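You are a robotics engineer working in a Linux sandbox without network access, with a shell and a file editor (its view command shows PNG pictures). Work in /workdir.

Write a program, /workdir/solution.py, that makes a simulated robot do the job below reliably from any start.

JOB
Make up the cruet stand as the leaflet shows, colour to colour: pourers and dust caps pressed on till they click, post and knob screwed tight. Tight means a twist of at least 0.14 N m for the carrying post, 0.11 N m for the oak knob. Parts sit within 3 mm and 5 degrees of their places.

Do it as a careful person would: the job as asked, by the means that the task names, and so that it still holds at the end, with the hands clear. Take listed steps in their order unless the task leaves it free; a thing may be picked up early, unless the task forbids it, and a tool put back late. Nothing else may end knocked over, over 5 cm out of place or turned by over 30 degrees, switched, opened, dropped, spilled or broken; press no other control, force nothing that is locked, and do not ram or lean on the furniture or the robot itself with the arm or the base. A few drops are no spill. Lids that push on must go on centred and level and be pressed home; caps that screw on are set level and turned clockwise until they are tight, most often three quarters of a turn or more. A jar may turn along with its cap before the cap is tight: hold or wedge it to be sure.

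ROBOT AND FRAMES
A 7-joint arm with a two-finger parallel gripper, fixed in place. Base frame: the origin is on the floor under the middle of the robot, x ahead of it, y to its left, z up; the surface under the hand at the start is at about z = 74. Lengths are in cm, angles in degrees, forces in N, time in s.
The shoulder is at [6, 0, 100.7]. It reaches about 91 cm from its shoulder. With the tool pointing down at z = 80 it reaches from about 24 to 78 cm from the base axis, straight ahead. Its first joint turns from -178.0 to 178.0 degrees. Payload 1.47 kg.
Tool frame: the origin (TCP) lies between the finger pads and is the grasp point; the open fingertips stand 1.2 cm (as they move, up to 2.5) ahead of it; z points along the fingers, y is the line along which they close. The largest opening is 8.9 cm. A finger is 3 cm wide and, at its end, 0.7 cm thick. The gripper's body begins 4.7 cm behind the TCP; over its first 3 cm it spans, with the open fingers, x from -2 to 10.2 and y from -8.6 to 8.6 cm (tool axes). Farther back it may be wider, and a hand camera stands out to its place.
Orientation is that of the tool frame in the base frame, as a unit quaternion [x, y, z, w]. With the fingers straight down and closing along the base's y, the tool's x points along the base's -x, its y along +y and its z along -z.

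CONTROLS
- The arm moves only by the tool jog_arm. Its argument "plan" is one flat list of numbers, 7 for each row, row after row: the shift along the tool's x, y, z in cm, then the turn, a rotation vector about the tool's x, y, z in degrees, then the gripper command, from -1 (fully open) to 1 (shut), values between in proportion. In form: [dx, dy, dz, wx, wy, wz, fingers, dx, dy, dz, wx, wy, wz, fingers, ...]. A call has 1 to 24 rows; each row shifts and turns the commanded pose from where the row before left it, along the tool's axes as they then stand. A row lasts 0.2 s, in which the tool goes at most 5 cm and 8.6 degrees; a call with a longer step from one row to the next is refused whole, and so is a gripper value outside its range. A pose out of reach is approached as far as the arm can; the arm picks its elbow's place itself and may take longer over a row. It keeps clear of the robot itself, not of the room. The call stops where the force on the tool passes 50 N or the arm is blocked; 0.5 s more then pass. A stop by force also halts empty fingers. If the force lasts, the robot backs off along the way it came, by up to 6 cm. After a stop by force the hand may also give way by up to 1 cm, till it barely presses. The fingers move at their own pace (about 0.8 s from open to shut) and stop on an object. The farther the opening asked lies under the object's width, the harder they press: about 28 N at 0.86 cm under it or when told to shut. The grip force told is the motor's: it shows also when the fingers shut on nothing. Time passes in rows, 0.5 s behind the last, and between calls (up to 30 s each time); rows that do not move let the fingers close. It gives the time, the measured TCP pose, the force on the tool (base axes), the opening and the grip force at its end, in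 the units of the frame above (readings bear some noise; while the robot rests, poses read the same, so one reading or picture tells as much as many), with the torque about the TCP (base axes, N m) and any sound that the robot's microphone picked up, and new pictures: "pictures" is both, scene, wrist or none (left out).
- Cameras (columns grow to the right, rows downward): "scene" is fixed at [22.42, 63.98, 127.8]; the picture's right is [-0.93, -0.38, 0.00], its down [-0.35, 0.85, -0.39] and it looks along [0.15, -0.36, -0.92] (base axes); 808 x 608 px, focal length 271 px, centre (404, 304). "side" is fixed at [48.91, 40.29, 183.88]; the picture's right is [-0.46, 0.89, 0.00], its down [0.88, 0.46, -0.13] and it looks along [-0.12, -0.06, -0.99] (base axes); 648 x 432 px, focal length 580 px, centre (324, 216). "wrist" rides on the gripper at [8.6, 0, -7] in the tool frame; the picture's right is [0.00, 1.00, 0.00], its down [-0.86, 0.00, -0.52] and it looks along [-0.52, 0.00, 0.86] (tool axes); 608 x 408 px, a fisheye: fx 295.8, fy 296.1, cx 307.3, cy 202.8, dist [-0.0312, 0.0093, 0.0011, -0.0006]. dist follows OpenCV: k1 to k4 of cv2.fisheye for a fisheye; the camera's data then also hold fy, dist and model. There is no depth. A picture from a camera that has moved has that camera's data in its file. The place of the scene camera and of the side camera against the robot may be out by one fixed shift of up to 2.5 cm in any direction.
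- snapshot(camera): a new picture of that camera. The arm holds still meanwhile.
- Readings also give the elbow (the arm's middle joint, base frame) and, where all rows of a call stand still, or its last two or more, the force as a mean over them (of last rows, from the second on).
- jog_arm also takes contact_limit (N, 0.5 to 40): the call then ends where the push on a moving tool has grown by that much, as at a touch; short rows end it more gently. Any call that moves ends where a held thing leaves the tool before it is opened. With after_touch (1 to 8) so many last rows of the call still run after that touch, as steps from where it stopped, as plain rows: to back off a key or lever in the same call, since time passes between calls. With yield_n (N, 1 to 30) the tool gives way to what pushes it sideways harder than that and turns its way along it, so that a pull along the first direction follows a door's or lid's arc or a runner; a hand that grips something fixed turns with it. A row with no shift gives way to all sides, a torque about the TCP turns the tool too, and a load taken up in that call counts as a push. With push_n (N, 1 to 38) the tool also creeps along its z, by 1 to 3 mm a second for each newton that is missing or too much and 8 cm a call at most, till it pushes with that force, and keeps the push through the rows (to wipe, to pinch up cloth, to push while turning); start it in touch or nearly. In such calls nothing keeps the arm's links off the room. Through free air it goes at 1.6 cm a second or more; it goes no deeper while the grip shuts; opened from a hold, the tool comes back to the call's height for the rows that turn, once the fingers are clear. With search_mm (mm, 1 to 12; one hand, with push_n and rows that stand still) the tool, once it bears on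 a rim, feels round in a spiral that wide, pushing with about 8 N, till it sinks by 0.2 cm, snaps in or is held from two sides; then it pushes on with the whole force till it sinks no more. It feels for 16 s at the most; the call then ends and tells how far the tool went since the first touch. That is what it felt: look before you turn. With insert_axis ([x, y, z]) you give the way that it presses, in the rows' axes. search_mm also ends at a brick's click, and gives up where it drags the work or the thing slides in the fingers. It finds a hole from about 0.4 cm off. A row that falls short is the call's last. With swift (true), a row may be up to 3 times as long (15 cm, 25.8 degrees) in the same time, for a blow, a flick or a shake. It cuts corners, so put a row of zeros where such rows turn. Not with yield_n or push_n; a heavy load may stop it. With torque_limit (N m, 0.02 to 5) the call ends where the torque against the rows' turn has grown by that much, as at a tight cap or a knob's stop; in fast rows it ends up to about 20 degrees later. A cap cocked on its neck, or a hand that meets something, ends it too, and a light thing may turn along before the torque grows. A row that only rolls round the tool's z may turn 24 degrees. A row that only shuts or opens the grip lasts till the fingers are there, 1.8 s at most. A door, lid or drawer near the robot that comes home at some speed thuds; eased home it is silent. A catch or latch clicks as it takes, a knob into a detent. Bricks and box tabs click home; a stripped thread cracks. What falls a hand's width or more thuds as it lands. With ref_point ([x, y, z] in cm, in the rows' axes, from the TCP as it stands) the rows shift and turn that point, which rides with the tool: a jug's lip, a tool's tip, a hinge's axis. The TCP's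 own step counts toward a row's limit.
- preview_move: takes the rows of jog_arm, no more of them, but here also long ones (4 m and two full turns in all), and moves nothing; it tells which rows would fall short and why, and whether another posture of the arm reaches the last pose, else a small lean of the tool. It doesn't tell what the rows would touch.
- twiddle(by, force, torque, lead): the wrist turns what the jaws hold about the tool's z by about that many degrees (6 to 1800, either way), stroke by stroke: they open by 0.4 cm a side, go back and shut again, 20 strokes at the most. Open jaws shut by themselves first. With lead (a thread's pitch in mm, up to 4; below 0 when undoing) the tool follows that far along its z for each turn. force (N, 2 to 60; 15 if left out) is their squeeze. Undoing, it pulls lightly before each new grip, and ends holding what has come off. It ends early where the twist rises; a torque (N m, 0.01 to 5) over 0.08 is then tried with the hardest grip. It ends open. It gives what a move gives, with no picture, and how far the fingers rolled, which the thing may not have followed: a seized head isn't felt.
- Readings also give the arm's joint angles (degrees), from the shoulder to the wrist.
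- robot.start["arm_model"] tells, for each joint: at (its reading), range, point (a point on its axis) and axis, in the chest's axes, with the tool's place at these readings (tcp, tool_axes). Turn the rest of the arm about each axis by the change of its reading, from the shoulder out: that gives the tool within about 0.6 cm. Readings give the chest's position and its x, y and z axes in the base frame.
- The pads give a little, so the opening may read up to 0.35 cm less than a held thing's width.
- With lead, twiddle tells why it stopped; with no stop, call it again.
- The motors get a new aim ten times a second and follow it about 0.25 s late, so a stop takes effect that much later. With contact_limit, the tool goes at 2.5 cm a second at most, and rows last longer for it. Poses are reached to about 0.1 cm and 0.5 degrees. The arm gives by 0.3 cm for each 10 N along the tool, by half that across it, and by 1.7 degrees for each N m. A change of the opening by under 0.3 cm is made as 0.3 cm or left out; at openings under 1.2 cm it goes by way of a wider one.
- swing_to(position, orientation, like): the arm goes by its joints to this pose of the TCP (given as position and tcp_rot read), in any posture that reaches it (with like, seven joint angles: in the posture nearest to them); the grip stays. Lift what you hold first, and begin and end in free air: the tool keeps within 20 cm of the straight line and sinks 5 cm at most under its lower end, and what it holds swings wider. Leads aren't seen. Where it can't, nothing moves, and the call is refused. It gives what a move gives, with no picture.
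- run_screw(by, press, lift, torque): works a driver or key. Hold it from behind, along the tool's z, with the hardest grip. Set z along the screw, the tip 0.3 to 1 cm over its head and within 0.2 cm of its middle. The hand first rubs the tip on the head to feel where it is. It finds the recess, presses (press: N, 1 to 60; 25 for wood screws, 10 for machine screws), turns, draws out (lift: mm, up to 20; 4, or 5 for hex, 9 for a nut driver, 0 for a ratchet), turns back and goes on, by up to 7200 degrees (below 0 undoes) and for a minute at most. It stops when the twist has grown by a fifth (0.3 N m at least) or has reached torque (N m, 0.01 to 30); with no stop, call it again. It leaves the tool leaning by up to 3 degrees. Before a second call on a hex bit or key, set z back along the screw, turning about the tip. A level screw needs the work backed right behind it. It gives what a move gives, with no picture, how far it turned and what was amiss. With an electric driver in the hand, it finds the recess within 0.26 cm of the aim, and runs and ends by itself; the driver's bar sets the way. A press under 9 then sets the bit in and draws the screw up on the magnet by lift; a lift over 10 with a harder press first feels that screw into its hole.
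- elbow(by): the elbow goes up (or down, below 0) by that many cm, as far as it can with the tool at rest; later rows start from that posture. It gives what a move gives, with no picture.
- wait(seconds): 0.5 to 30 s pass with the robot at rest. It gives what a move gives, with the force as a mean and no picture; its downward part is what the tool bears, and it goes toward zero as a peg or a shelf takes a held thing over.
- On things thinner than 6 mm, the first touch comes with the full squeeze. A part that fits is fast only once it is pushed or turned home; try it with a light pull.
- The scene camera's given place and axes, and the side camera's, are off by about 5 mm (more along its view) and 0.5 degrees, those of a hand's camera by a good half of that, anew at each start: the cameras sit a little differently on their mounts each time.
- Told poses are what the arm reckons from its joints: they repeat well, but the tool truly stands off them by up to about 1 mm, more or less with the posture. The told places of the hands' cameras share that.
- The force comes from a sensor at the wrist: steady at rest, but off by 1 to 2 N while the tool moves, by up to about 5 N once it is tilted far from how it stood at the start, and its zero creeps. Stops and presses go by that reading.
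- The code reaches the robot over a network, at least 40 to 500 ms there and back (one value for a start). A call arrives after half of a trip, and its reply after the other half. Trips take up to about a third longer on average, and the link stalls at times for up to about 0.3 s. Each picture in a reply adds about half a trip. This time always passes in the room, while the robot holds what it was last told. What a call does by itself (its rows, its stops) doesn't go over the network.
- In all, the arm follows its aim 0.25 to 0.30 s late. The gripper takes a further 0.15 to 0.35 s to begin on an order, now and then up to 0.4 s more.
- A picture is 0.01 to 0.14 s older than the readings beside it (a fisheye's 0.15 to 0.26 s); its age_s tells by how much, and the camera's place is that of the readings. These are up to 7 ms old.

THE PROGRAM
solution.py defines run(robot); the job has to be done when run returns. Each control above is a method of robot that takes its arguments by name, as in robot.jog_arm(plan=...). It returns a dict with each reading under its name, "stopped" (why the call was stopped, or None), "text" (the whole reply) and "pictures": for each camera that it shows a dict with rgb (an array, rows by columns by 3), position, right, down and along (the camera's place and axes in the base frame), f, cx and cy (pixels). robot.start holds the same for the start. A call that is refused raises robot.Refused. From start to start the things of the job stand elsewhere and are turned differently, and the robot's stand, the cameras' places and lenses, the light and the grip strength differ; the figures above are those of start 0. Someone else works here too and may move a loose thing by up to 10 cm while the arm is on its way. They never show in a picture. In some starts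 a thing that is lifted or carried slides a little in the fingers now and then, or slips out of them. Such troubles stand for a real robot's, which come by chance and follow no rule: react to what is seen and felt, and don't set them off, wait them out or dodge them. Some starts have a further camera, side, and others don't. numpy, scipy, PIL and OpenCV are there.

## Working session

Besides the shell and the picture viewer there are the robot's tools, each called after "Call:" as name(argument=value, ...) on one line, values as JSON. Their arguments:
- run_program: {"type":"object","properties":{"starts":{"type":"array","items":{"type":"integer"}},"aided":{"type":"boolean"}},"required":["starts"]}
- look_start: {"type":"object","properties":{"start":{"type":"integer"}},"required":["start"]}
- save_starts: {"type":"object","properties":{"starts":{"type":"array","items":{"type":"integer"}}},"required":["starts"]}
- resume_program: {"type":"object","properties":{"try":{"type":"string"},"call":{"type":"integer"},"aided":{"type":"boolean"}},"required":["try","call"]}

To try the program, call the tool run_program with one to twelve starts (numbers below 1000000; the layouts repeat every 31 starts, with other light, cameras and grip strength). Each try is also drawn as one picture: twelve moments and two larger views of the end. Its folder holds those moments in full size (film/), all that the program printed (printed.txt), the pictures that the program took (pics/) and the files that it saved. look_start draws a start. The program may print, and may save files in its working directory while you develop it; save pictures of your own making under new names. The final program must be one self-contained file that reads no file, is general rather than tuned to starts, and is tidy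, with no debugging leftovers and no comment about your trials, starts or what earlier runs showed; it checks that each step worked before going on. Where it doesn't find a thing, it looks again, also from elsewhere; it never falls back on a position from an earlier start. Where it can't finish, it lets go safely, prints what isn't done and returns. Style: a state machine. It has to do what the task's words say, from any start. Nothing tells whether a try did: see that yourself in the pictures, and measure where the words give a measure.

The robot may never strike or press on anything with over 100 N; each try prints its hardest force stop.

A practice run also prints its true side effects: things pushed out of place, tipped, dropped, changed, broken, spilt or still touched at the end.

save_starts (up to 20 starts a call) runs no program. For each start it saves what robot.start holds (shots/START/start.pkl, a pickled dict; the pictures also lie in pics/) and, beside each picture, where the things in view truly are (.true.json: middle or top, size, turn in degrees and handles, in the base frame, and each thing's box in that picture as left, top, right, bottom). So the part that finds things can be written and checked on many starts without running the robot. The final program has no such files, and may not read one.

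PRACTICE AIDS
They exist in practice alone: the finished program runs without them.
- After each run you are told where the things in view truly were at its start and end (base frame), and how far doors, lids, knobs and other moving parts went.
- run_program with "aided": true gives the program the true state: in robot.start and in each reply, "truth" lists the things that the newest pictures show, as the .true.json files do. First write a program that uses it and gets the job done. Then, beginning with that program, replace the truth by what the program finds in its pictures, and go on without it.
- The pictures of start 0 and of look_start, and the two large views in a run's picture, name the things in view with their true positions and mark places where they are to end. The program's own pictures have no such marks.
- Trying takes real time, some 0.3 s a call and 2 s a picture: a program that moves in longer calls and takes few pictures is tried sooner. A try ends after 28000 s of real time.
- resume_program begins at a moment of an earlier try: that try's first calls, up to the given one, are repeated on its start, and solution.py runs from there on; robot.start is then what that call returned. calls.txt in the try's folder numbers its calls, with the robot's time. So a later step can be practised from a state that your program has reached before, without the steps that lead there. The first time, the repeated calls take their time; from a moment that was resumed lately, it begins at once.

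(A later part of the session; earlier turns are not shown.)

```bash
cd /workdir; cat src/g_grip*; cat dbg.py hook_drop.py tmp/opt.py resume.py dev.py
```

```text
# ---------------------------------------------------------------- ways to hold a part

TWISTS = np.arange(-130.0, 131.0, 10.0)
PITCHES = (0, 4, 8, 12, 16, 20, 25, 30, 35, 40)
ODD_PITCHES = (-30, -25, -20, -10, 0, 10, 20, 35, 50, 55)
SLACK = 1.8            # by how much the fingers open wider than a part
DETOUR = 16            # the cost of setting a part down to take it again


@dataclass
class Grip:
    """How a part lies in the hand."""

    kind: Kind
    waist: np.ndarray      # in the tool's frame
    pitch: float           # of the hand when the part is upright
    tilt: float = 0        # of the part towards the camera's side, as it was taken
    width: float = 0
    sure: bool = True

    @classmethod
    def planned(cls, kind, pitch=0, tilt=0):
        """The grip at this pitch, with the part's waist in the middle of the pads."""
        depth = min(kind.width / 2 - 0.15, 1.2) if tilt % 180 else kind.waist - kind.hold
        s, c = abs(math.sin(math.radians(pitch))), math.cos(math.radians(pitch))
        chord = min(depth / max(s, 1e-6), 3)
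        waist = [math.copysign(1.5 - chord / 2, -pitch), 0, FINGERTIP - (depth - chord / 2 * s) / c]
        return cls(kind, np.array(waist), pitch + tilt, tilt)

    @property
    def up(self):
        return turn([0, -self.pitch, 0]) @ -UP

    @property
    def foot(self):
        return self.waist - self.kind.waist * self.up

    @property
    def balls(self):
        """Balls in the tool's frame that cover the part, even if it has slid down."""
        return [(*self.foot + (height - slide) * self.up, radius)
                for height, radius in self.kind.balls for slide in ((0,) if self.sure else (0, 2, 4))]

    @property
    def stances(self):
        """The tilts at which the part can be set down from this grip, best first."""
        tilts = [side * tilt for tilt in self.kind.tilts for side in (1, -1)] if self.sure else []
        return [*dict.fromkeys([t for t in tilts if LEAST_PITCH < self.pitch - t < MOST_PITCH] + [self.tilt])]

    def poses(self, waist, twists, tilt=0):
        """The hand's poses with the part's waist at this point."""
        poses = np.array([pose_at(waist, twist, self.pitch - tilt) for twist in twists])
        for _ in range(3):
            poses[:, :3] = waist - tool_axes(poses) @ self.waist
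        return poses

    def pose(self, foot, twist):
        """The hand's pose with the part upright on this point."""
        return self.poses(foot + self.kind.waist * UP, [twist])[0]


@dataclass
class Pick:
    """A plan to take a part."""

    cost: float
    grip: Grip
    twist: float
    opening: float

    def pose(self, part):
        return self.grip.poses(part.waist, [self.twist], self.grip.tilt)[0]


def drawn_back(poses, kind):
    """The poses with the fingers drawn back from over a part."""
    back = np.zeros_like(poses)
    back[..., :3] = max(6.0, kind.length - kind.hold + 2.6) * tool_axes(poses)[..., 2]
    return poses - back


def over_table(poses):
    """How high the fingertips' lower corners are over the table."""
    axes = tool_axes(poses)
    return poses[..., 2] + FINGERTIP * axes[..., 2, 2] - 1.5 * abs(axes[..., 2, 0]) - TABLE


class Planner:
    """Chooses grips and twists that leave the arm room."""

    def __init__(self, table):
        self.table = table
        self.barred = np.zeros((0, 5))

    def bar(self, pose):
        """Keeps later plans away from a pose that the arm didn't get to."""
        self.barred = np.vstack([self.barred, pose])

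    def best(self, space, poses, kind, lift, liked=0.0, bonus=0.0):
        """The cost and the pose, among these, with the most room to come, to go and to lift a part."""
        back = drawn_back(poses, kind)
        rooms = bonus + np.min([space.room(p) for p in (poses, (poses + back) / 2, back, raised(poses, lift))], 0)
        barred = np.all(abs(poses[:, None] - self.barred) < (15, 15, 15, 15, 6), 2).any(1)
        costs = 3 / np.clip(rooms, 0.1, 2.5) + (abs(poses[:, 3] - liked) + abs(poses[:, 3])) / 250
        costs[(rooms < MARGIN) | barred | (abs(poses[:, 3]) > TWISTS.max())] = np.inf
        return costs.min(), poses[costs.argmin()]

    def fit(self, part, grip, liked=0.0):
        """The cost and the twist to put a part in its place."""
        kind = part.kind
        if not grip.sure or 0 not in grip.stances:
            return np.inf, liked
        space = self.table.space(kind.width + SLACK, skip=self.table.column(part))
        poses = grip.poses(self.table.place_for(part) + kind.waist * UP, TWISTS)
        cost, pose = self.best(space, poses, kind, kind.entry - kind.seat + 2.0, liked)
        return cost, pose[3]

    def pick(self, part):
        """The best way to take a part, if possible such that it can go straight on.

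        Where there is too little room, the fingers open less and may brush against small loose parts.
        """
        table, kind = self.table, part.kind
        skip = table.column(part) if table.at_place(part) else [part]
        small = [p for p in table.waiting(COLLAR, POURER, CAP, KNOB) if not p.racked]
        for slack, ignored, bonus in ((SLACK, [], 0.0), (0.8, small, 0.5)):
            space = table.space(kind.width + slack, skip=skip + ignored, sunk=0.8 * part.raised)
            pitches = ODD_PITCHES if part.tilt else PITCHES + ODD_PITCHES[:4] * bool(bonus)
            picks = []
            for pitch, tilt in itertools.product(pitches, {part.tilt, -part.tilt}):
                grip = Grip.planned(kind, pitch, tilt)
                onward, liked = self.fit(part, grip)
                twists = [wrap(azimuth(part.waist) - part.yaw + 180 * (tilt < 0))] if part.lies else TWISTS
                cost, pose = self.best(space, grip.poses(part.waist, twists, tilt), kind, part.lift, liked, bonus)
                cost += min(onward, DETOUR + abs(grip.stances[0]) / 15) + abs(pitch) / 8
                picks.append(Pick(cost, grip, pose[3], kind.width + slack))
            best = min(picks, key=lambda pick: pick.cost)
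            if best.cost < np.inf:
                break
        return best

    def parking(self, part, grip):
        """Where to set a part down so that it is best taken again: the hand's pose and the part as it will rest."""
        kind, options = part.kind, []
        space = self.table.space(kind.width + SLACK)
        for tilt, spot in itertools.product(grip.stances, self.table.free_spots()[:6]):
            waist = spot + (kind.foot_height(tilt) + kind.waist * math.cos(math.radians(tilt))) * UP
            poses = grip.poses(waist, TWISTS, tilt)
            poses[:, 2] += np.maximum(0.1 - over_table(poses), 0)
            for some in np.array_split(poses, 9 if tilt % 180 else 1):
                cost, pose = self.best(space, some, kind, 5.0)
                if cost < np.inf:
                    yaw = azimuth(pose) - pose[3] + 180 * (tilt < 0)
                    rest = part.at(waist - kind.waist * tipped(abs(tilt), yaw)[:, 2], abs(tilt), yaw)
                    options.append((self.pick(rest).cost, pose, rest))
            if any(cost < DETOUR for cost, _, _ in options):
                break
        if not options:
            raise Trouble(f"no room to set down {part}")
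        return min(options, key=lambda option: option[0])[1:]

    def pushing(self, part, top, liked):
        """The pose with the shut fingers on a point, or None."""
        poses = np.array([pose_at(top + FINGERTIP * UP, twist) for twist in TWISTS])
        cost, pose = self.best(self.table.space(0, skip=self.table.column(part)), poses, part.kind, 3.0, liked)
        return pose if cost < np.inf else None


import pickle as _pk
np.set_printoptions(suppress=True,linewidth=200,precision=2)
_L=open('log.txt','w')
def _P(*x): _L.write(' '.join(str(v) for v in x)+'\n'); _L.flush()
_CR={'green':'olive','blue':'rice','red':'wine','yellow':'sunflower'}
_KINDS={k.name:k for k in (POST,CRUET,COLLAR,POURER,CAP,KNOB)}
def _truth(job,p,near,up=UP):
    T=job.arm.reply.get('truth') or []
    key={'post':'carrying post','cruet':f"{_CR.get(p.colour)}",'collar':'collar','pourer':f'{p.colour} pourer','cap':f'{p.colour} dust cap','knob':'oak knob'}[p.kind.name]
    L=[t for t in T if key in t['name']]
    if not L or near is None: return ''
    c=near+p.kind.length/2*up
    t=min(L,key=lambda t:np.linalg.norm(t['centre']-c))
    d=np.array(t['centre'])-c; tilt=np.degrees(np.arccos(np.clip(up[2],-1,1)))
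    return f"err {d} tilt {t['tilt']}"+(' !!' if abs(d).max()>0.3 or abs(t['tilt']-tilt)>3 else '')
_S=[]
def _dump(job,n):
    t=job.table; P=t.parts; ix=lambda p: None if p is None else P.index(p)
    plain=lambda d:{k:v for k,v in d.items() if isinstance(v,(int,float,str,bool,tuple,np.ndarray,np.floating,np.bool_,type(None)))}
    g=lambda x: x and dict(plain(vars(x)),kind=x.kind.name)
    _S.append(dict(time=job.arm.reply['time'],next=n.__name__ if n else None,table=dict(plain(vars(t)),homes=list(t.homes)),held=ix(t.held),part=ix(job.part),
        parts=[plain(vars(p)) for p in P],job=dict(plain(vars(job)),offsets=dict(job.offsets)),grip=g(job.grip),pick=job.pick and dict(plain(vars(job.pick)),grip=g(job.pick.grip)),
        barred=job.planner.barred,arm=dict(elbow_right=job.arm.elbow_right,fix=job.arm.fix,fingers=job.arm.fingers,heard=job.arm.heard),
        tries={(ix(k[0]),k[1]):v for k,v in job.tries.items()}))
    _pk.dump(_S,open('states.pkl','wb'))
def _load(self,S):
    t=self.table; P=t.parts; ob=lambda i: None if i is None else P[i]
    g=lambda d: d and Grip(**dict(d,kind=_KINDS[d['kind']]))
    vars(t).update(S['table']); vars(self).update(S['job']); vars(self.arm).update(S['arm'])
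    for p,d in zip(P,S['parts']): vars(p).update(d)
    t.held=ob(S['held']); self.part=ob(S['part']); self.grip=g(S['grip']); self.planner.barred=S['barred']
    self.pick=S['pick'] and Pick(**dict(S['pick'],grip=g(S['pick']['grip'])))
    self.tries=Counter({(ob(k[0]),k[1]):v for k,v in S['tries'].items()})
    return getattr(self,S['next'])
_NOTE=[]; _LAST=[None]
_settle=settle
def settle(*a,**k):
    _LAST[0]=_settle(*a,**k); return _LAST[0]
def _spy(name,show):
    f=getattr(Job,name)
    def g(self,*a,**k):
        _LAST[0]=None; r=f(self,*a,**k)
        if _LAST[0]: _NOTE.append(f"<{name} {show(self,_LAST[0][0])} {_LAST[0][1]}{'' if r else ' !!'}>")
        return r
    setattr(Job,name,g)
_spy('see_held',lambda j,v:v); _spy('sits',lambda j,v:v[:3]-j.part.waist)
def _wrap(name):
    f=getattr(Job,name)
    def g(self):
        import time as _t
        t0=_t.process_time()
        try: n=f(self)
        except BaseException as e:
            _dump(self,self.slipped if isinstance(e,Slipped) else getattr(self,name)); _P(f"t{self.arm.reply['time']:.1f}",name,self.part,'EXC !!',repr(e),self.arm.pose,self.arm.reply['ft_force'],self.arm.width,*_NOTE); _NOTE.clear(); raise
        a=self.arm; p=self.part; x=''
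        if name=='survey': x=f'fix {a.fix} base {self.table.base} missing {[str(q) for q in self.table.parts if q.foot is None]}'
        if name=='approach': x=f'pitch {self.pick.grip.pitch-self.pick.grip.tilt} twist {self.pick.twist:.0f} cost {self.pick.cost:.1f} '
        if name in('approach','inspect','search','park','slipped') and p.foot is not None and not self.table.held: x+=f'foot {p.foot} '+(f'T{p.tilt} Y{wrap(p.yaw):.0f} ' if p.tilt else '')+_truth(self,p,p.foot,p.up)
        if name in('take','carry','insert','press','slipped') and self.table.held: x=f'w {a.width} g {a.reply["gripper_force"]} F {a.reply["ft_force"]} foot {self.held_foot()} '+_truth(self,p,self.held_foot(),a.axes@self.grip.up)
        if name=='carry' and n.__name__=='insert': x+=f' aim {(self.target-self.table.place_for(p))[:2]} tw {self.twist} P {self.grip.pitch:.0f}'
        if name=='push': x+=f' F {a.reply["ft_force"]} z {a.position[2]}'
        if name=='check': x=_truth(self,p,self.table.place_for(p))
        if name!='choose' or n.__name__!='approach': _P(f"t{a.reply['time']:.1f} {name}>{n.__name__ if n else None} {p} q3 {a.joints[2]:.0f} n{_N[0]} cpu{_t.process_time()-t0:.0f}",x,*_NOTE); _NOTE.clear()
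        _N[0]=0
        _dump(self,n)
        return n
    g.__name__=name; setattr(Job,name,g)
_names=list(vars(Job))
for _n in _names[_names.index('survey'):]:
    if callable(getattr(Job,_n)) and _n[0]!='_': _wrap(_n)
_N=[0,0]
_take=Arm.take
def _t(self,reply):
    _N[0]+=1
    s=str(reply.get('stopped') or '')
    if 'force on the tool changed' in s: _NOTE.append(f"<touch z{reply['position'][2]}>")
    elif s: _NOTE.append(f"<{'' if 'torque asked' in s else '!! '}{s[:110]} {reply['position']} {reply['ft_force']}>")
    if 'out of reach' in reply['text']: _NOTE.append('<!! short '+reply['text'].split('out of reach')[1][36:120].split('\n')[0]+'>')
    if _N[1]==0: _pk.dump({k:v for k,v in reply.items() if k in('position','tcp_rot')},open('start.pkl','wb')); _N[1]=1
    if reply.get('fingers rolled') is not None: _NOTE.append(f"<rolled {reply['fingers rolled']} z{reply['position'][2]}>")
    if reply.get('heard'): _NOTE.append(f"<{reply['heard']}{'' if reply['heard']=='snap' else ' !!'} F{reply['ft_force'][2]} z{reply['position'][2]}>")
    return _take(self,reply)
Arm.take=_t

# forced drops: chosen parts are let fall once on their way
_rng=None; _dropped=set()
_carry=Job.carry
def _c(self):
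    global _rng
    p,arm,table=self.part,self.arm,self.table
    if _rng is None: _rng=np.random.default_rng(int(abs(table.base[0])*10)+_SEED)
    if p not in _dropped and p.kind.name in _DROP and _rng.random()<_DROP[p.kind.name]:
        _dropped.add(p)
        spots=table.free_spots()[:4]; s=spots[_rng.integers(len(spots))]
        z={'post':79,'cruet':78}.get(p.kind.name,_rng.uniform(78,90))
        pose=self.grip.poses(at_height(s,z+p.kind.waist),[_rng.uniform(-60,60)],self.grip.tilt)[0]
        if self.move(pose):
            arm.set_fingers(p.kind.width+1,now=False)
            arm.follow([pose_at(arm.pose[:3]+3*heading(_rng.uniform(0,360))+(p.kind is POST)*5*UP,*arm.pose[3:])],1.0,rest=2)
            arm.rise(3); arm.set_fingers(0); _P('t0 FORCED-DROP',p,pose)
            raise Slipped
    _dropped.add(p)
    return _carry(self)
_c.__name__='carry'; Job.carry=_c
_SEED=1; _DROP=dict(pourer=0.5,cap=0.85,knob=1)
"""resume.py TRY TIME [state] [extra.py] : builds solution.py that carries on from the state saved at that time"""
import sys,pickle,base64,subprocess
r,t=sys.argv[1],float(sys.argv[2])
S=[s for s in pickle.load(open(f'runs/{r}/states.pkl','rb')) if abs(s['time']-t)<0.06][0]
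if len(sys.argv)>3 and sys.argv[3]!='-': S['next']=sys.argv[3]
call=[l.split()[0] for l in open(f'runs/{r}/calls.txt') if l[0].isdigit() and abs(float(l.split()[1])-t)<0.06][-1]
subprocess.run(['./build.sh',' '.join(['dbg.py']+sys.argv[4:])])
open('solution.py','a').write(f'''
def _survey(self):
    import base64
    return _load(self,_pk.loads(base64.b64decode({base64.b64encode(pickle.dumps(S))!r})))
Job.survey=_survey
''')
print('call',call,'next',S['next'])
import glob,os
from tools import *
for f in sorted(glob.glob('/workdir/src/[a-z]_*.py')): exec(compile(open(f).read(),f,'exec'))
def wrist(run): return sorted(n[:-4] for n in os.listdir(f'/workdir/runs/{run}/pics') if n.endswith('wrist.png'))
def crop(items,k=4,pad=14,size=300,reach=3,tintmap=False):
    view=items[0][0]
    E=[find_edges(*it,reach) for it in items]
    Q=[view.project(e[0]@it[4].T+it[3]) for e,it in zip(E,items)]
    A=np.vstack(Q); c=(A.max(0)+A.min(0))/2; h=(A.max(0)-A.min(0)).max()/2+pad; k=size/2/h
    M=np.array([[k,0,size/2-k*c[0]],[0,k,size/2-k*c[1]]])
    src=np.clip(view.rgb*200,0,255).astype(np.uint8) if not tintmap else np.dstack([np.clip(view.tint(items[0][2])*255,0,255).astype(np.uint8)]*3)
    im=cv2.warpAffine(src,M,(size,size),flags=cv2.INTER_CUBIC)
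    for e,q in zip(E,Q):
        for p in q: cv2.circle(im,tuple(np.round(p*k+M[:,2]).astype(int)),1,(255,0,255),-1)
        for p in e[2][e[3]]: cv2.circle(im,tuple(np.round(p*k+M[:,2]).astype(int)),1,(0,255,255),-1)
    return im
def runs(*pre): return sorted((os.path.basename(d) for p in pre for d in glob.glob(f'/workdir/runs/{p}_*')),key=lambda r:int(r.split('start')[1]))
def num(r): return int(r.split('start')[1])
def tr(r):
    f=f'/workdir/runs/{r}/truth.json'
    L=truth(num(r)%31)+(json.load(open(f)) if os.path.exists(f) else []); out=[]
    for t in L:
        if not any(t['name']==o['name'] and np.abs(np.subtract(t['centre'],o['centre'])).max()<0.3 for o in out): out.append(t)
    return out
def tbase(T):
    b=[t for t in T if 'base' in t['name']][0]; return np.array([*b['centre'][:2],b['yaw']])
np.set_printoptions(suppress=True,linewidth=200)
FIX=pickle.load(open('/workdir/fixes.pkl','rb'))
def views(r): return [View(pic(r,n),FIX[r]) for n in wrist(r) if n[:3]!='000']
CR={'olive oil cruet':'green','rice vinegar cruet':'blue','wine vinegar cruet':'red','sunflower oil cruet':'yellow'}
FIX.update({'003_start0':FIX['008_start0'],'007_start2':FIX['009_start2'],'007_start7':FIX['008_start7']})
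def states(r): return pickle.load(open(f'/workdir/runs/{r}/states.pkl','rb'))
def state(r,t):
    S=[s for s in states(r) if s['time']<=t+0.06][-1]; tb=Table(); vars(tb).update(S['table'])
    for p,d in zip(tb.parts,S['parts']): vars(p).update(d)
    tb.held=None if S['held'] is None else tb.parts[S['held']]
    return S,tb
def timed(r):
    """(time, picture name) for the wrist pictures, by matching their order with the log of pictures"""
    return pickle.load(open(f'/workdir/runs/{r}/looks.pkl','rb'))
def near_pic(r,point,k=0,lo=0):
    L=[]
    for n in wrist(r):
        c=json.load(open(f'/workdir/runs/{r}/pics/{n}.json')); ax=np.array([c['right'],c['down'],c['along']])
        tcp=np.array(c['position'])-8.6*(-0.86*ax[1]-0.52*ax[2])+7*(-0.52*ax[1]+0.86*ax[2])
        if int(n[:3])>=lo and np.linalg.norm(tcp-point)<2.5: L.append(n)
    return L
```

```bash
cd /workdir; cat src/h_job*
```

```text
# ---------------------------------------------------------------- the job

HOPS = sorted((0.14 * np.array([i + j % 2 / 2, 0.87 * j]) for i in range(-4, 5) for j in range(-2, 3)),
              key=lambda hop: math.hypot(hop[0] / 1.4, hop[1]))[:21]


class Job:
    """The state machine. Each state is a method that returns the next one."""

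    def __init__(self, robot):
        self.robot, self.arm, self.table = robot, Arm(robot), Table()
        self.planner = Planner(self.table)
        self.part = self.pick = self.grip = self.twist = self.target = None
        self.offsets = {}
        self.tries = Counter()

    def run(self):
        state = self.survey
        while state:
            try:
                state = state()
            except Slipped:
                state = self.slipped
            except (Trouble, self.robot.Refused) as trouble:
                if isinstance(trouble, Stuck) and len(self.planner.barred) < 20:
                    state = {self.take: self.approach, self.insert: self.carry}.get(state, state)
                else:
                    print(f"Stopping: {trouble}")
                    state = None if state == self.finish else self.finish
        for part in self.table.parts:
            if not part.fitted:
                print(f"Not done: {part}")

    def count(self, what, limit):
        """Counts another go at something with the present part."""
        self.tries[self.part, what] += 1
        if self.tries[self.part, what] > limit:
            raise Trouble(f"{self.part}: too many goes to {what}")
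        return self.tries[self.part, what]

    # ---- moving

    def space(self):
        if self.table.held:
            return self.table.space(self.grip.width, self.grip.balls)
        return self.table.space(max(self.arm.width, (1 - self.arm.fingers) * OPEN / 2))

    def move(self, goal, **options):
        """Goes to a pose by a clear way, low if it carries something; tells whether it got there."""
        arm, held = self.arm, self.table.held
        ways = (self.space().way(arm.pose, goal, 0.1 if held else 0.0, margin) for margin in (2.0, 1.0, 0.5))
        way = next(filter(None, ways), None)
        arrived = way is not None and arm.follow(way, 3.0 if held else 4.5, rest=2, **options)
        self.feel()
        if way is not None and arm.reply["stopped"]:
            arm.rise(5)
        return arrived

    def set_elbow(self, right=False):
        """Changes the arm's posture, high above the table."""
        point = at_height(SHOULDER + 56 * heading(min(azimuth(self.arm.pose), 92)), 108)
        if not self.move(pose_at(point, *self.arm.pose[3:]) if self.table.held else pose_at(point)):
            self.arm.rise(max(106 - self.arm.position[2], 0))
        self.arm.swing_elbow(right)
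        self.feel()

    def face(self, point):
        """Brings the elbow to where it belongs for work at a point."""
        right = azimuth(point) > MAST_AZIMUTH
        if right != self.arm.elbow_right or (not right and abs(self.arm.joints[2]) > 35):
            self.set_elbow(right)

    def travel(self, goal, **options):
        """Goes to a pose, in another posture if the present one doesn't reach it."""
        for go in range(3):
            if self.move(goal, **options):
                return
            if go == 2 or not self.arm.fell_short:
                break
            self.set_elbow(azimuth(goal) > 75 and not self.arm.elbow_right)
        self.planner.bar(goal)
        raise Stuck("the arm doesn't get to where it has to go")

    # ---- looking

    def look_from(self, pose):
        self.travel(pose, pictures="wrist")
        return self.arm.look()

    def vantage(self, pose, point, margin=MARGIN):
        """This pose, or one higher or further back, from which the camera sees a point at a slant."""
        back = -heading(azimuth(pose) - pose[3])
        poses = np.array([pose_at(pose[:3] + shift * back + up * UP, *pose[3:])
                          for up in (0, 4, 8, 12, 17, 22) for shift in range(0, 17, 2)])
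        sight = point - poses[:, :3] - tool_axes(poses) @ CAMERA
        x, _, z = np.einsum("ni,nij->jn", sight, tool_axes(poses))
        good = (np.hypot(*sight.T[:2]) > 5.5) & (-z < x) & (x < 0.05 * z) & (self.space().room(poses) > margin)
        return poses[good.argmax()]

    def look_at(self, point, twists=(-120, -40, 40, 120)):
        """Pictures of a point from several sides, each taken when it is asked for. A held cruet stays upright."""
        pitches = [self.grip.pitch] if self.table.held and self.part.kind is CRUET else [0, 30]
        for twist in twists:
            over = point + 11 * UP - 2 * heading(azimuth(point) - twist)
            poses = np.array([self.vantage(pose_at(over, twist, pitch), point, 2.5) for pitch in pitches])
            for pose in poses[self.space().room(poses) > 2.5][:1]:
                if self.move(pose, pictures="wrist"):
                    yield self.arm.look()

    def look_round(self, middle, shift=0):
        """Pictures of the whole work place, from above all that stands there."""
        views = []
        self.arm.set_fingers(OPEN, now=False)
        for angle, radius, pitch in ((0, 46, 35), (32, 46, 35), (28, 35, 15), (-8, 35, 15), (-42, 35, 15), (-32, 46, 35)):
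            angle += middle + shift
            beyond = max(angle - MAST_AZIMUTH, 0)
            point = SHOULDER + (radius + shift / 3) * heading(angle - beyond)
            self.arm.follow([pose_at(at_height(point, 108), -1.5 * beyond, pitch)], 4.5, rest=2, pictures="wrist")
            if self.arm.reply["stopped"]:
                raise Trouble(f"the arm was stopped: {self.arm.reply['stopped']}")
            views.append(self.arm.look())
        return [views[i] for i in (0, 1, 5, 2, 3, 4)]

    def see_held(self, view):
        """Whether the part lies in the fingers as it was taken. Its middle also shows where the camera sits."""
        arm, kind = self.arm, self.part.kind
        if not kind.shape or (kind.shape.painted and gap(view.origin, self.held_foot()) < 7):
            return True
        tilt, yaw = self.grip.pitch - arm.pose[4], bearing(arm.axes[:, 1]) + 90

        def scene(p):
            waist = arm.position + arm.axes @ (self.grip.waist + p[:3])
            return [self.part.at(waist - kind.waist * tipped(tilt + p[3], yaw)[:, 2], tilt + p[3], yaw).item(view)]

        change, (found,) = settle(scene, np.zeros(4), [0.4, 0.1, 0.6, 6], (10, 6, 3, 2))
        if found > 0.45:
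            arm.fix = arm.fix - [0.6 * change[1], 0, 0, 0, 0, 0]
            view.correct(arm.fix)
        return found > 0.2 * kind.likeness

    def aim(self, view):
        """Where the part's foot has to go, by the base and what already stands in its well."""
        target = self.table.place_for(self.part)
        below = [p for p in self.table.column(self.part) if p.fitted]
        if not below:
            return target
        guide = below[-1] if below[-1].kind is POURER else below[0]
        if guide.kind is not POST:
            seen, found = locate(guide, [view], 0.2)
            if found[0] > 0.7 * guide.kind.likeness:
                guide.adopt(seen)
        return at_height(guide.foot, target[2])

    def sits(self, views):
        """Whether the pictures show a cruet or a collar down in its place."""
        part = self.part
        seen, found = locate(part, views, 0.3, 0.5)
        return found.max() > 0.6 * part.kind.likeness and abs(seen.foot - part.foot).max() < 0.45

    # ---- holding

    def held_foot(self):
        return self.arm.position + self.arm.axes @ self.grip.foot

    def feel(self):
        """Makes sure that what the hand holds is still there."""
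        left = "left the tool" in str(self.arm.reply.get("stopped"))
        if self.table.held and (left or abs(self.arm.width - self.grip.width) > 0.28):
            raise Slipped

    def let_go(self, slack=SLACK):
        """Opens the fingers and draws back for a look."""
        kind = self.part.kind
        self.arm.ease()
        self.arm.set_fingers(max(kind.width + slack, self.arm.width))
        self.table.held = None
        self.arm.follow([drawn_back(self.arm.pose, kind)], 2.0, rest=2, pictures="wrist")
        return self.arm.look()

    def set_down(self):
        """Lowers the part until it touches, and lets go."""
        self.arm.follow([raised(self.arm.pose, 0.05 - over_table(self.arm.pose))], 0.25, contact_limit=3)
        self.let_go()

    # ---- states

    def survey(self):
        """Finds the base, the leaflet and the parts, and how the camera sits on the hand."""
        arm, table = self.arm, self.table
        guesses = [spot_base(View(picture)) for picture in self.robot.start["pictures"].values()]
        middles = [azimuth(guess) for guess in guesses if guess is not None][:1]
        arm.follow([pose_at(at_height(SHOULDER + 38 * heading(azimuth(arm.pose)), 112), arm.pose[3])])
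        for middle in middles + [azimuth(arm.pose) + 40, 90]:
            arm.follow([pose_at(at_height(SHOULDER + 52 * heading(min(middle, 92)), 110))], 4.5)
            arm.swing_elbow()
            views = self.look_round(middle)
            guesses = [guess for guess in map(spot_base, views) if guess is not None]
            if guesses and abs(azimuth(guesses[0]) - middle) > 20:
                views = self.look_round(azimuth(guesses[0]))
            if guesses:
                break
        else:
            raise Trouble("the base wasn't found")
        table.base, arm.fix, _ = calibrate(views, guesses[0])
        table.leaflet = spot_leaflet(views[:3], table.base)
        table.identify(views)
        table.fence(12.5)
        views += self.look_at(at_height(table.base, BASE_TOP))
        table.base, arm.fix, _ = calibrate(views, table.base)
        for view in views:
            view.correct(arm.fix)
        for part in table.parts:
            part.foot = None
        table.identify(views)
        table.fence(12.5)
        table.homes = [at_height(place, TABLE) for place in (table.base, *(p.foot for p in table.parts)) if place is not None]
        return self.choose

    def search(self):
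        """Looks over the whole work place for the part, from other places each time."""
        part, table = self.part, self.table
        go = self.count("find it", 7)
        self.set_elbow()
        views = self.look_round(azimuth(table.base), (0, 12, -9, 6, -4, 9, -12)[go - 1])
        for view in views:
            table.update(view)
        table.identify(views)
        if part.foot is None and not part.astray and go > 1:
            table.see_astray(part, views)
        table.fence(8)
        return self.inspect if part.astray and part.foot is not None else self.choose

    def inspect(self):
        """Looks from several sides at where the part should be, to see where and how it rests."""
        part, table = self.part, self.table
        self.count("see how it rests", 12)
        expected, placed = replace(part), table.at_place(part)
        self.face(part.waist)
        self.arm.set_fingers(OPEN, now=False)
        views = list(self.look_at(part.waist))
        if views and placed and part.kind in (CRUET, COLLAR) and self.sits(views):
            part.fitted = True
            return self.choose
        undisturbed = views and not (placed or part.astray) and table.confirm(part, views)
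        seen = undisturbed or table.see_astray(part, views, part.waist)
        if seen and (gap(part.waist, expected.waist) > 0.8 or part.kind is not table.due()):
            return self.choose
        if seen or placed or (part.astray and not part.shape):
            self.pick = self.planner.pick(part)
            return self.take
        part.foot = None
        return self.search

    def choose(self):
        """Takes up the next step of the leaflet, beginning with the part that is easiest to get at."""
        due = self.table.due()
        if due is None:
            return self.finish
        for self.part in self.table.parts:
            if self.part.foot is None and (self.part.kind is due or self.tries[self.part, "find it"] < 2):
                return self.search
        self.part = min(self.table.waiting(due), key=lambda part: self.planner.pick(part).cost)
        return self.approach

    def approach(self):
        """Goes over the part and sees that it is still there."""
        part, table = self.part, self.table
        self.count("reach it", 14)
        expected, self.pick = replace(part), self.planner.pick(part)
        if self.pick.cost == np.inf:
            raise Trouble(f"no room to take {part}")
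        self.face(part.waist)
        self.arm.set_fingers(self.pick.opening, now=False)
        pose = drawn_back(self.pick.pose(part), part.kind)
        view = self.look_from(self.vantage(pose, part.foot + 6 * UP) if part.kind is CRUET else pose)
        table.update(view)
        table.fence(8)
        if not table.confirm(part, [view]):
            return self.inspect
        self.pick.twist -= part.lies * wrap(part.yaw - expected.yaw)
        return self.approach if gap(part.waist, expected.waist) > 0.8 else self.take

    def take(self):
        """Grips the part and lifts it clear."""
        arm, part, pick = self.arm, self.part, self.pick
        if pick.cost == np.inf:
            raise Trouble(f"no room to take {part}")
        pose = pick.pose(part)
        back = drawn_back(pose, part.kind)
        arm.set_fingers(pick.opening, now=False)
        if np.any(abs(arm.pose - back) > (1.2, 1.2, 1.2, 12, 3)):
            self.travel(back)
        if arm.follow([back, pose], 2.0, contact_limit=5) or arm.pose[2] < pose[2] + 0.4:
            arm.trim(pose, within=0.07)
            arm.set_fingers(0)
        if abs(arm.width - part.kind.width) > 0.3:
            self.let_go(pick.opening - part.kind.width)
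            self.count("grip it", 8)
            if self.table.at_place(part):
                part.foot, part.astray = at_height(part.foot, TABLE), True
            part.astray = not part.racked
            return self.inspect
        self.grip = replace(pick.grip, waist=(part.waist - arm.position) @ arm.axes * [1, 0, 1],
                            pitch=arm.pose[4] + pick.grip.tilt, width=arm.width)
        self.table.held, self.twist = part, pick.twist
        arm.rise(part.lift)
        self.feel()
        return self.carry

    def carry(self):
        """Brings the part over its place, and looks at both."""
        part, table = self.part, self.table
        self.count("bring it", 14)
        cost, self.twist = self.planner.fit(part, self.grip, self.twist)
        if cost == np.inf:
            return self.park
        place = table.place_for(part)
        well = at_height(place, BASE_TOP)
        views = self.look_at(well, (self.twist, -120, -40, 40, 120))
        if abs(self.grip.pitch) < 18:
            over = self.grip.pose(at_height(place, part.kind.entry + 2), self.twist)
            views = itertools.chain([self.look_from(over)], views)
        for view in views:
            if not self.see_held(view):
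                self.grip.sure = False
                return self.park
            table.update(view)
            if table.see_base(view):
                break
        else:
            raise Trouble("the base wasn't found")
        if gap(table.place_for(part), place) > 0.8:
            return self.carry
        self.target = self.aim(view)
        return self.insert

    def insert(self):
        """Lowers the part into its place; if it stands on a rim, tries again a little to the side."""
        arm, part, kind = self.arm, self.part, self.part.kind
        over = self.grip.pose(at_height(self.target, kind.entry + 2), self.twist)
        if np.any(abs(arm.pose - over) > (1.2, 1.2, 1.2, 5, 3)):
            self.travel(over)
        across = np.array([unit(arm.axes[:, 0] * [1, 1, 0]), arm.axes[:, 1]])
        habit = kind.name, round(self.grip.pitch / 30)
        for hop in HOPS:
            offset = self.offsets.get(habit, 0) + hop
            above = self.grip.pose(at_height(self.target + offset @ across, kind.entry + 0.3), self.twist)
            arm.follow([raised(arm.pose, max(above[2] - arm.pose[2], 0)), above], 1.0, rest=1, contact_limit=4)
            arm.trim(above, self.grip.foot)
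            arm.heard = ""
            steps = [0.07] * 10 + [(kind.entry - kind.seat + 0.2) / 14] * 14
            touched = not arm.jog([[*-step * UP @ arm.axes, 0, 0, 0] for step in steps], contact_limit=2.5)
            self.feel()
            if not touched:
                break
            if self.held_foot()[2] < kind.seat + 0.6 * (kind.entry - kind.seat):
                self.offsets[habit] = offset - 0.3 * hop
                part.adopt(part.at(at_height(self.target, self.held_foot()[2])))
                part.astray = False
                return self.screw if kind.torque else self.press if kind.clicks else self.check
        arm.rise(over[2] - arm.pose[2])
        return self.carry if self.count("get it in", 5) % 2 else self.park

    def press(self):
        """Pushes the part home as it is held."""
        return self.check if self.arm.bear_down(0.8 * self.arm.reply["gripper_force"]) else self.push

    def push(self):
        """Pushes the part home with the shut fingers on its top."""
        arm, kind = self.arm, self.part.kind
        if self.table.held:
            self.let_go()
        top = self.planner.pushing(self.part, at_height(self.target, kind.seat + kind.length), arm.pose[3])
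        if top is None:
            return self.inspect
        arm.set_fingers(0, now=False)
        self.travel(raised(top, 3.0))
        arm.trim(raised(top, 3.0))
        arm.follow([raised(top, -0.5)], 0.3, contact_limit=4)
        if arm.bear_down(32) or (arm.reply["ft_force"][2] > 32 and abs(arm.position[2] - top[2]) < 0.5):
            return self.check
        self.let_go()
        return self.inspect

    def screw(self):
        """Takes the part squarely and turns it until it is tight."""
        arm, kind = self.arm, self.part.kind
        arm.ease()
        arm.set_fingers(kind.width + 1.0)
        self.table.held = None
        pose = Grip.planned(kind).pose(self.part.foot, arm.pose[3])
        arm.follow([pose], 1.0, rest=1)
        arm.trim(pose)
        rolled = 0
        for _ in range(4):
            reply = arm.take(self.robot.twiddle(by=1200, force=15, torque=kind.torque, lead=kind.lead))
            rolled += reply["fingers rolled"]
            if "torque asked for" in reply["text"]:
                if rolled > 0.6 * 360 * kind.turns:
                    self.target = at_height(arm.position, kind.seat)
                    return self.check
                # Tight so soon, it is cocked on its thread.
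                arm.take(self.robot.twiddle(by=-rolled - 360, force=30, lead=-kind.lead))
                break
        self.count("screw it tight", 3)
        self.let_go()
        return self.inspect

    def check(self):
        """Lets go and sees that the part sits in its place, unless a click or the twist has told so."""
        part = self.part
        view = self.let_go()
        part.foot = at_height(self.target, part.kind.seat)
        part.fitted = part.kind not in (CRUET, COLLAR) or self.sits([view])
        if not part.fitted:
            return self.inspect
        self.table.update(view)
        return self.choose

    def park(self):
        """Sets the part down on a clear spot, to take it again with a better grip."""
        part = self.part
        self.count("set it down", 8)
        pose, rest = self.planner.parking(part, self.grip)
        self.travel(raised(pose, 1.5 if self.grip.sure else 5.0))
        self.set_down()
        part.adopt(rest)
        part.astray = True
        return self.inspect

    def slipped(self):
        """Finds out whether the part has only moved in the fingers or has left them."""
        arm, part = self.arm, self.part
        self.count("keep hold of it", 8)
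        arm.jog([np.zeros(6)] * 3)
        if arm.width > 0.4:
            self.grip.sure, self.grip.width = False, arm.width
            arm.rise(3)
            return self.park
        self.table.held = None
        place = self.table.place_for(part)
        part.adopt(part.at(place if gap(self.held_foot(), place) < 1.5 else at_height(self.held_foot(), TABLE)))
        part.astray = not self.table.at_place(part)
        arm.set_fingers(part.kind.width + SLACK)
        arm.rise(5)
        return self.inspect

    def finish(self):
        """Sets down what the hand holds and takes it clear of everything."""
        arm = self.arm
        if self.table.held:
            with suppress(Slipped, Trouble):
                self.move(raised(self.planner.parking(self.part, self.grip)[0], 5.0))
            self.set_down()
        home = pose_at(at_height(SHOULDER + 38 * heading(azimuth(arm.pose)), 112), arm.pose[3])
        if self.table.leaflet is None or not self.move(home):
            arm.rise(max(home[2] - arm.position[2], 0))


def run(robot):
    Job(robot).run()
```

```bash
cd /workdir; ls runs | tail -20; cat sm.py; echo; grep -n '' runs/024_start8/log.txt | tail -32 | cut -c1-260
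```

```text
020_start27
020_start28
020_start29
020_start30
021_start23
021_start25
021_start29
021_start3
022_start12
022_start17
022_start22
022_start26
023_start22
023_start26
023_start3
023_start8
024_start22
024_start26
024_start3
024_start8
"""sm.py PREFIX [pattern] : the unusual lines of the logs"""
import sys,glob,re
USUAL={'survey>choose','approach>take','take>carry','carry>insert','insert>check','insert>press','insert>screw','press>check','screw>check','check>choose','choose>finish'}
for d in sorted(glob.glob(f'/workdir/runs/{sys.argv[1]}*')):
    L=open(d+'/log.txt').read().splitlines(); g=[float(x) for l in L for x in re.findall(r' g ([\d.]+)',l)]
    print('==',d.split('/')[-1],'grip',g and g[0],open(d+'/printed.txt').read().strip().replace('\n','; ')[:200])
    for l in L:
        w=l.split()
        if len(sys.argv)>2:
            if re.search(sys.argv[2],l): print(l[:330])
        elif '!!' in l or w[1] not in USUAL or l.count('<touch')>1 or (w[1][:6]=='survey' and 'missing []' not in l): print(l[:330])

130:t1180.4 take>carry cap (red) q3 29 n4 cpu0 w 1.48 g 26.3 F [0.1, 0.8, 0.0] foot [35.53 42.75 77.85] err [0.06 0.04 0.05] tilt 179
131:t1180.4 carry>park cap (red) q3 29 n0 cpu0 w 1.48 g 26.3 F [0.1, 0.8, 0.0] foot [35.53 42.75 77.85] err [0.06 0.04 0.05] tilt 179
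132:t1188.7 park>inspect cap (red) q3 29 n4 cpu1 foot [35.4  42.74 75.8 ] T180 Y55 err [0.1  0.06 0.  ] tilt 180 <touch z77.38>
133:t1207.5 inspect>take cap (red) q3 19 n4 cpu1 foot [35.49 42.67 75.8 ] T180 Y0 err [0.01 0.13 0.  ] tilt 180
134:t1220.0 take>carry cap (red) q3 36 n4 cpu0 w 1.48 g 26.0 F [0.3, 0.8, -0.4] foot [35.47 42.72 77.81] err [ 0.03  0.08 -0.01] tilt 179
135:t1220.0 carry>park cap (red) q3 36 n0 cpu0 w 1.48 g 26.0 F [0.3, 0.8, -0.4] foot [35.47 42.72 77.81] err [ 0.03  0.08 -0.01] tilt 179
136:t1228.5 park>inspect cap (red) q3 36 n4 cpu1 foot [35.4  42.74 75.8 ] T180 Y55 err [ 0.1  -0.04  0.  ] tilt 180 <touch z77.39>
137:t1250.6 inspect>take cap (red) q3 -11 n6 cpu1 foot [35.54 42.62 75.8 ] T180 Y0 err [-0.04  0.08  0.  ] tilt 180
138:t1263.2 take>carry cap (red) q3 6 n4 cpu0 w 1.48 g 25.8 F [0.2, 0.7, -0.3] foot [35.51 42.61 77.79] err [0.09 0.09 0.01] tilt 180
139:t1263.2 carry>park cap (red) q3 6 n0 cpu0 w 1.48 g 25.8 F [0.2, 0.7, -0.3] foot [35.51 42.61 77.79] err [0.09 0.09 0.01] tilt 180
140:t1271.8 park>inspect cap (red) q3 6 n4 cpu1 foot [35.4  42.74 75.8 ] T180 Y55 err [0.1  0.16 0.  ] tilt 180 <touch z77.41>
141:t1289.6 inspect>take cap (red) q3 -2 n4 cpu1 foot [35.55 42.77 75.8 ] T180 Y0 err [-0.05  0.13  0.  ] tilt 180
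142:t1302.5 take>carry cap (red) q3 15 n4 cpu0 w 1.48 g 26.6 F [0.0, 0.9, -0.6] foot [35.58 42.75 77.78] err [0.02 0.05 0.02] tilt 179
143:t1302.5 carry>park cap (red) q3 15 n0 cpu0 w 1.48 g 26.6 F [0.0, 0.9, -0.6] foot [35.58 42.75 77.78] err [0.02 0.05 0.02] tilt 179
144:t1311.3 park>inspect cap (red) q3 16 n4 cpu1 foot [35.4  42.74 75.8 ] T180 Y55 err [-0.    0.06  0.  ] tilt 180 <touch z77.32>
145:t1329.0 inspect>take cap (red) q3 8 n4 cpu1 foot [35.42 42.7  75.8 ] T180 Y0 err [-0.02  0.1   0.  ] tilt 180
146:t1341.7 take>carry cap (red) q3 24 n4 cpu0 w 1.48 g 25.7 F [0.1, 0.8, -0.5] foot [35.44 42.67 77.8 ] err [0.06 0.03 0.  ] tilt 180
147:t1341.7 carry>park cap (red) q3 24 n0 cpu0 w 1.48 g 25.7 F [0.1, 0.8, -0.5] foot [35.44 42.67 77.8 ] err [0.06 0.03 0.  ] tilt 180
148:t1350.2 park>inspect cap (red) q3 24 n4 cpu1 foot [35.4  42.74 75.8 ] T180 Y55 err [0.1  0.06 0.  ] tilt 180 <touch z77.34>
149:t1368.8 inspect>take cap (red) q3 14 n4 cpu1 foot [35.47 42.71 75.8 ] T180 Y0 err [0.03 0.09 0.  ] tilt 180
150:t1381.3 take>carry cap (red) q3 30 n4 cpu0 w 1.48 g 25.9 F [0.0, 0.7, -0.5] foot [35.5  42.7  77.85] err [ 0.01  0.1  -0.05] tilt 180
151:t1381.3 carry>park cap (red) q3 30 n0 cpu0 w 1.48 g 25.9 F [0.0, 0.7, -0.5] foot [35.5  42.7  77.85] err [ 0.01  0.1  -0.05] tilt 180
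152:t1389.6 park>inspect cap (red) q3 30 n4 cpu1 foot [35.4  42.74 75.8 ] T180 Y55 err [0.1  0.06 0.  ] tilt 180 <touch z77.34>
153:t1408.2 inspect>take cap (red) q3 20 n4 cpu1 foot [35.5  42.67 75.8 ] T180 Y0 err [-0.    0.13  0.  ] tilt 180
154:t1420.8 take>carry cap (red) q3 37 n4 cpu0 w 1.48 g 26.2 F [0.2, 0.6, -0.5] foot [35.5  42.69 77.83] err [ 0.1   0.01 -0.03] tilt 180
155:t1420.8 carry>park cap (red) q3 37 n0 cpu0 w 1.48 g 26.2 F [0.2, 0.6, -0.5] foot [35.5  42.69 77.83] err [ 0.1   0.01 -0.03] tilt 180
156:t1429.3 park>inspect cap (red) q3 36 n4 cpu1 foot [35.4  42.74 75.8 ] T180 Y55 err [-0.    0.06  0.  ] tilt 180 <touch z77.31>
157:t1451.5 inspect>take cap (red) q3 -18 n6 cpu1 foot [35.49 42.68 75.8 ] T180 Y0 err [-0.09  0.12  0.  ] tilt 180
158:t1464.1 take>carry cap (red) q3 -1 n4 cpu0 w 1.48 g 25.6 F [0.1, 0.8, -0.6] foot [35.42 42.7  77.92] err [ 0.08  0.1  -0.02] tilt 179
159:t1464.1 carry>park cap (red) q3 -1 n0 cpu0 w 1.48 g 25.6 F [0.1, 0.8, -0.6] foot [35.42 42.7  77.92] err [ 0.08  0.1  -0.02] tilt 179
160:t1464.1 park cap (red) EXC !! Trouble('cap (red): too many goes to set it down') [ 35.36  42.6   79.47   0.14 -20.19] [0.1, 0.8, -0.6] 1.48
161:t1478.7 finish>None cap (red) q3 -0 n5 cpu1  <touch z77.36>
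```

```bash
cd /workdir; tail -22 runs/024_start26/log.txt | cut -c1-260; echo; tail -16 runs/024_start22/log.txt | cut -c1-300; cat t4.py drops.py | head -60
```

```text
t911.4 check>choose cap (blue) q3 5 n4 cpu0 
t920.1 approach>take knob q3 66 n3 cpu0 pitch 0 twist 0 cost 2.4 foot [-27.79  49.45  74.  ] 
t926.7 take>carry knob q3 62 n3 cpu0 w 3.72 g 27.5 F [-0.2, 0.7, -1.3] foot [-27.72  49.44  75.99] 
t0 FORCED-DROP knob [40.93 40.14 90.35 -9.61  0.01]
t944.9 slipped>inspect knob q3 91 n8 cpu0 foot [38.83 42.33 74.  ]  <thud !! F-0.9 z90.24>
t966.5 inspect>search knob q3 6 n6 cpu1 
t988.2 search>inspect knob q3 0 n8 cpu2 foot [42.96 31.23 75.02] T72 Y-167 
t1008.9 inspect>search knob q3 -37 n5 cpu1 
t1031.9 search>inspect knob q3 12 n8 cpu2 foot [42.89 31.23 75.02] T72 Y-168 
t1052.7 inspect>search knob q3 -18 n5 cpu1 
t1074.8 search>inspect knob q3 -1 n8 cpu3 foot [42.94 31.22 75.02] T72 Y-167 
t1095.6 inspect>search knob q3 -45 n5 cpu1 
t1118.4 search>inspect knob q3 7 n8 cpu1 foot [42.94 31.2  75.02] T72 Y-167 
t1138.5 inspect>search knob q3 -22 n5 cpu1 
t1160.3 search>inspect knob q3 0 n8 cpu2 foot [42.97 31.23 75.02] T72 Y-167 
t1181.0 inspect>search knob q3 -37 n5 cpu1 
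t1203.5 search>inspect knob q3 10 n8 cpu2 foot [42.97 31.24 75.02] T72 Y-167 
t1224.3 inspect>search knob q3 -19 n5 cpu1 
t1245.9 search>inspect knob q3 -3 n8 cpu2 foot [42.93 31.24 75.02] T72 Y-167 
t1266.0 inspect>search knob q3 -60 n5 cpu1 
t1266.0 search knob EXC !! Trouble('knob: too many goes to find it') [ 39.88  32.49  86.88 119.83  -0.11] [-0.2, 0.6, -0.8] 8.88
t1269.5 finish>None knob q3 -43 n1 cpu0 

t1091.2 insert>press cap (red) q3 94 n3 cpu0 w 1.44 g 27.3 F [0.3, 0.2, 0.6] foot [ 2.86 46.73 93.01] err [0.04 0.07 0.19] tilt 1 <touch z96.03>
t1095.2 press>check cap (red) q3 94 n3 cpu0 w 1.44 g 26.6 F [0.6, -0.3, 9.8] foot [ 2.86 46.74 92.89] err [0.04 0.07 0.11] tilt 1 <snap F9.8 z95.91>
t1099.5 check>choose cap (red) q3 101 n3 cpu0 err [0.07 0.1  0.  ] tilt 0
t1107.7 approach>take cap (yellow) q3 -0 n3 cpu0 pitch -20 twist -11 cost 6.5 foot [35.31 44.7  74.73] T90 Y68 err [ 0.16  0.16 -0.03] tilt 88
t1114.0 take>carry cap (yellow) q3 -2 n3 cpu0 w 1.48 g 27.1 F [0.0, 0.0, 0.2] foot [35.31 44.68 76.69] err [0.06 0.08 0.01] tilt 88
t1118.4 carry>insert cap (yellow) q3 19 n1 cpu0 w 1.48 g 26.6 F [0.4, 0.0, 0.1] foot [14.71 54.58 97.39] err [-0.07  0.12  0.11] tilt 68 aim [-0.12  0.03] tw -70.0 P 70 <see_held [-0.18 -0.11  0.14 -0.67] [0.52]>
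t1128.7 insert>press cap (yellow) q3 21 n3 cpu0 w 1.48 g 26.6 F [0.1, -0.1, 1.1] foot [12.64 55.53 93.04] err [ 0.06 -0.03  0.16] tilt 2 <touch z94.11>
t1132.6 press>check cap (yellow) q3 21 n3 cpu0 w 1.48 g 27.2 F [-0.1, 0.4, 8.4] foot [12.61 55.55 92.89] err [0.08 0.06 0.11] tilt 3 <snap F8.4 z93.95>
t1138.0 check>choose cap (yellow) q3 19 n4 cpu0 err [-0.08  0.11  0.  ] tilt 0
t1141.1 approach>take cap (green) q3 7 n1 cpu0 pitch 40 twist -60 cost 8.8 foot [27.68 72.73 74.  ] err [0.02 0.07 0.  ] tilt 0
t1147.4 take>carry cap (green) q3 5 n3 cpu0 w 1.48 g 27.8 F [0.3, 0.0, -0.7] foot [27.69 72.73 75.95] err [ 0.01 -0.03  0.05] tilt 0
t0 FORCED-DROP cap (green) [34.25 45.06 89.18 51.   40.12]
t1162.4 slipped>inspect cap (green) q3 -88 n7 cpu0 foot [37.48 46.18 74.  ] err [ 0.52  7.52 -0.2 ] tilt 88 !! <thud !! F-0.6 z89.26>
t1185.1 inspect>choose cap (green) q3 -15 n6 cpu1 foot [37.89 54.48 74.73] T90 Y-85 err [ 0.03  0.12 -0.03] tilt 88
t1185.1 approach cap (green) EXC !! Trouble('no room to take cap (green)') [ 36.59  48.01  85.86 119.92   0.  ] [0.5, 0.1, 0.4] 8.89
t1189.3 finish>None cap (green) q3 -13 n1 cpu0 
from drops import *
import time
ims=[]
for r in DR:
  S,tb=state(r,states(r)[0]['time'])
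  for p in tb.parts: p.foot=None
  D=drops(r); R=[d for d in D if d['tag']=='round']; RV=[View(d['pic'],d['fix']) for d in R]
  jobs=[(d['tag'][:-6],[View(d['pic'],d['fix'])],d) for d in D if 'close' in d['tag']]+[(n,RV,dict(truth=sum((d['truth'] for d in R),[]),tag='round')) for n in sorted({d['tag'][:-6] for d in D if 'close' in d['tag']})]
  for n,V,d in jobs:
    p=[q for q in tb.parts if str(q)==n][0]
    if p.kind in(POST,CRUET): continue
    t=tfind(d,p)
    if t and t['centre'][2]<70: continue
    p.astray=True; t0=time.time(); ok=tb.see_part(p,V,None if len(V)>1 else d['pose']); t0=time.time()-t0
    if ok:
        c=p.foot+p.kind.length/2*p.up; sh=locate(p,V,0.2)[1]
        print(r[4:],n,len(V),f'{t0:.1f}s',p.tilt,round(wrap(p.yaw)),np.sort(sh)[-2:].round(2),t and (t['tilt'],(c-t['centre']).round(2)))
        v=V[sh.argmax()]
        if p.tilt or p.kind is KNOB: ims.append(label(crop([p.item(v)],size=170,pad=8),f'{p.tilt} {wrap(p.yaw):.0f}'))
    else: print(r[4:],n,len(V),'unseen',t and t['tilt'])
    p.foot=None
save('a.png',sheet(ims,9))
from held import *
def drops(r): return pickle.load(open(f'/workdir/runs/{r}/drops.pkl','rb'))
DR=['021_start3','021_start25','021_start29']
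def tfind(d,p):
    key={'post':'post','cruet':'cruet','pourer':f'{p.colour} pourer','cap':f'{p.colour} dust','knob':'knob'}[p.kind.name]
    L=[t for t in d['truth'] if key in t['name']]
    return L[0] if L else None
PARTS={str(p):p for p in Table().parts}
```

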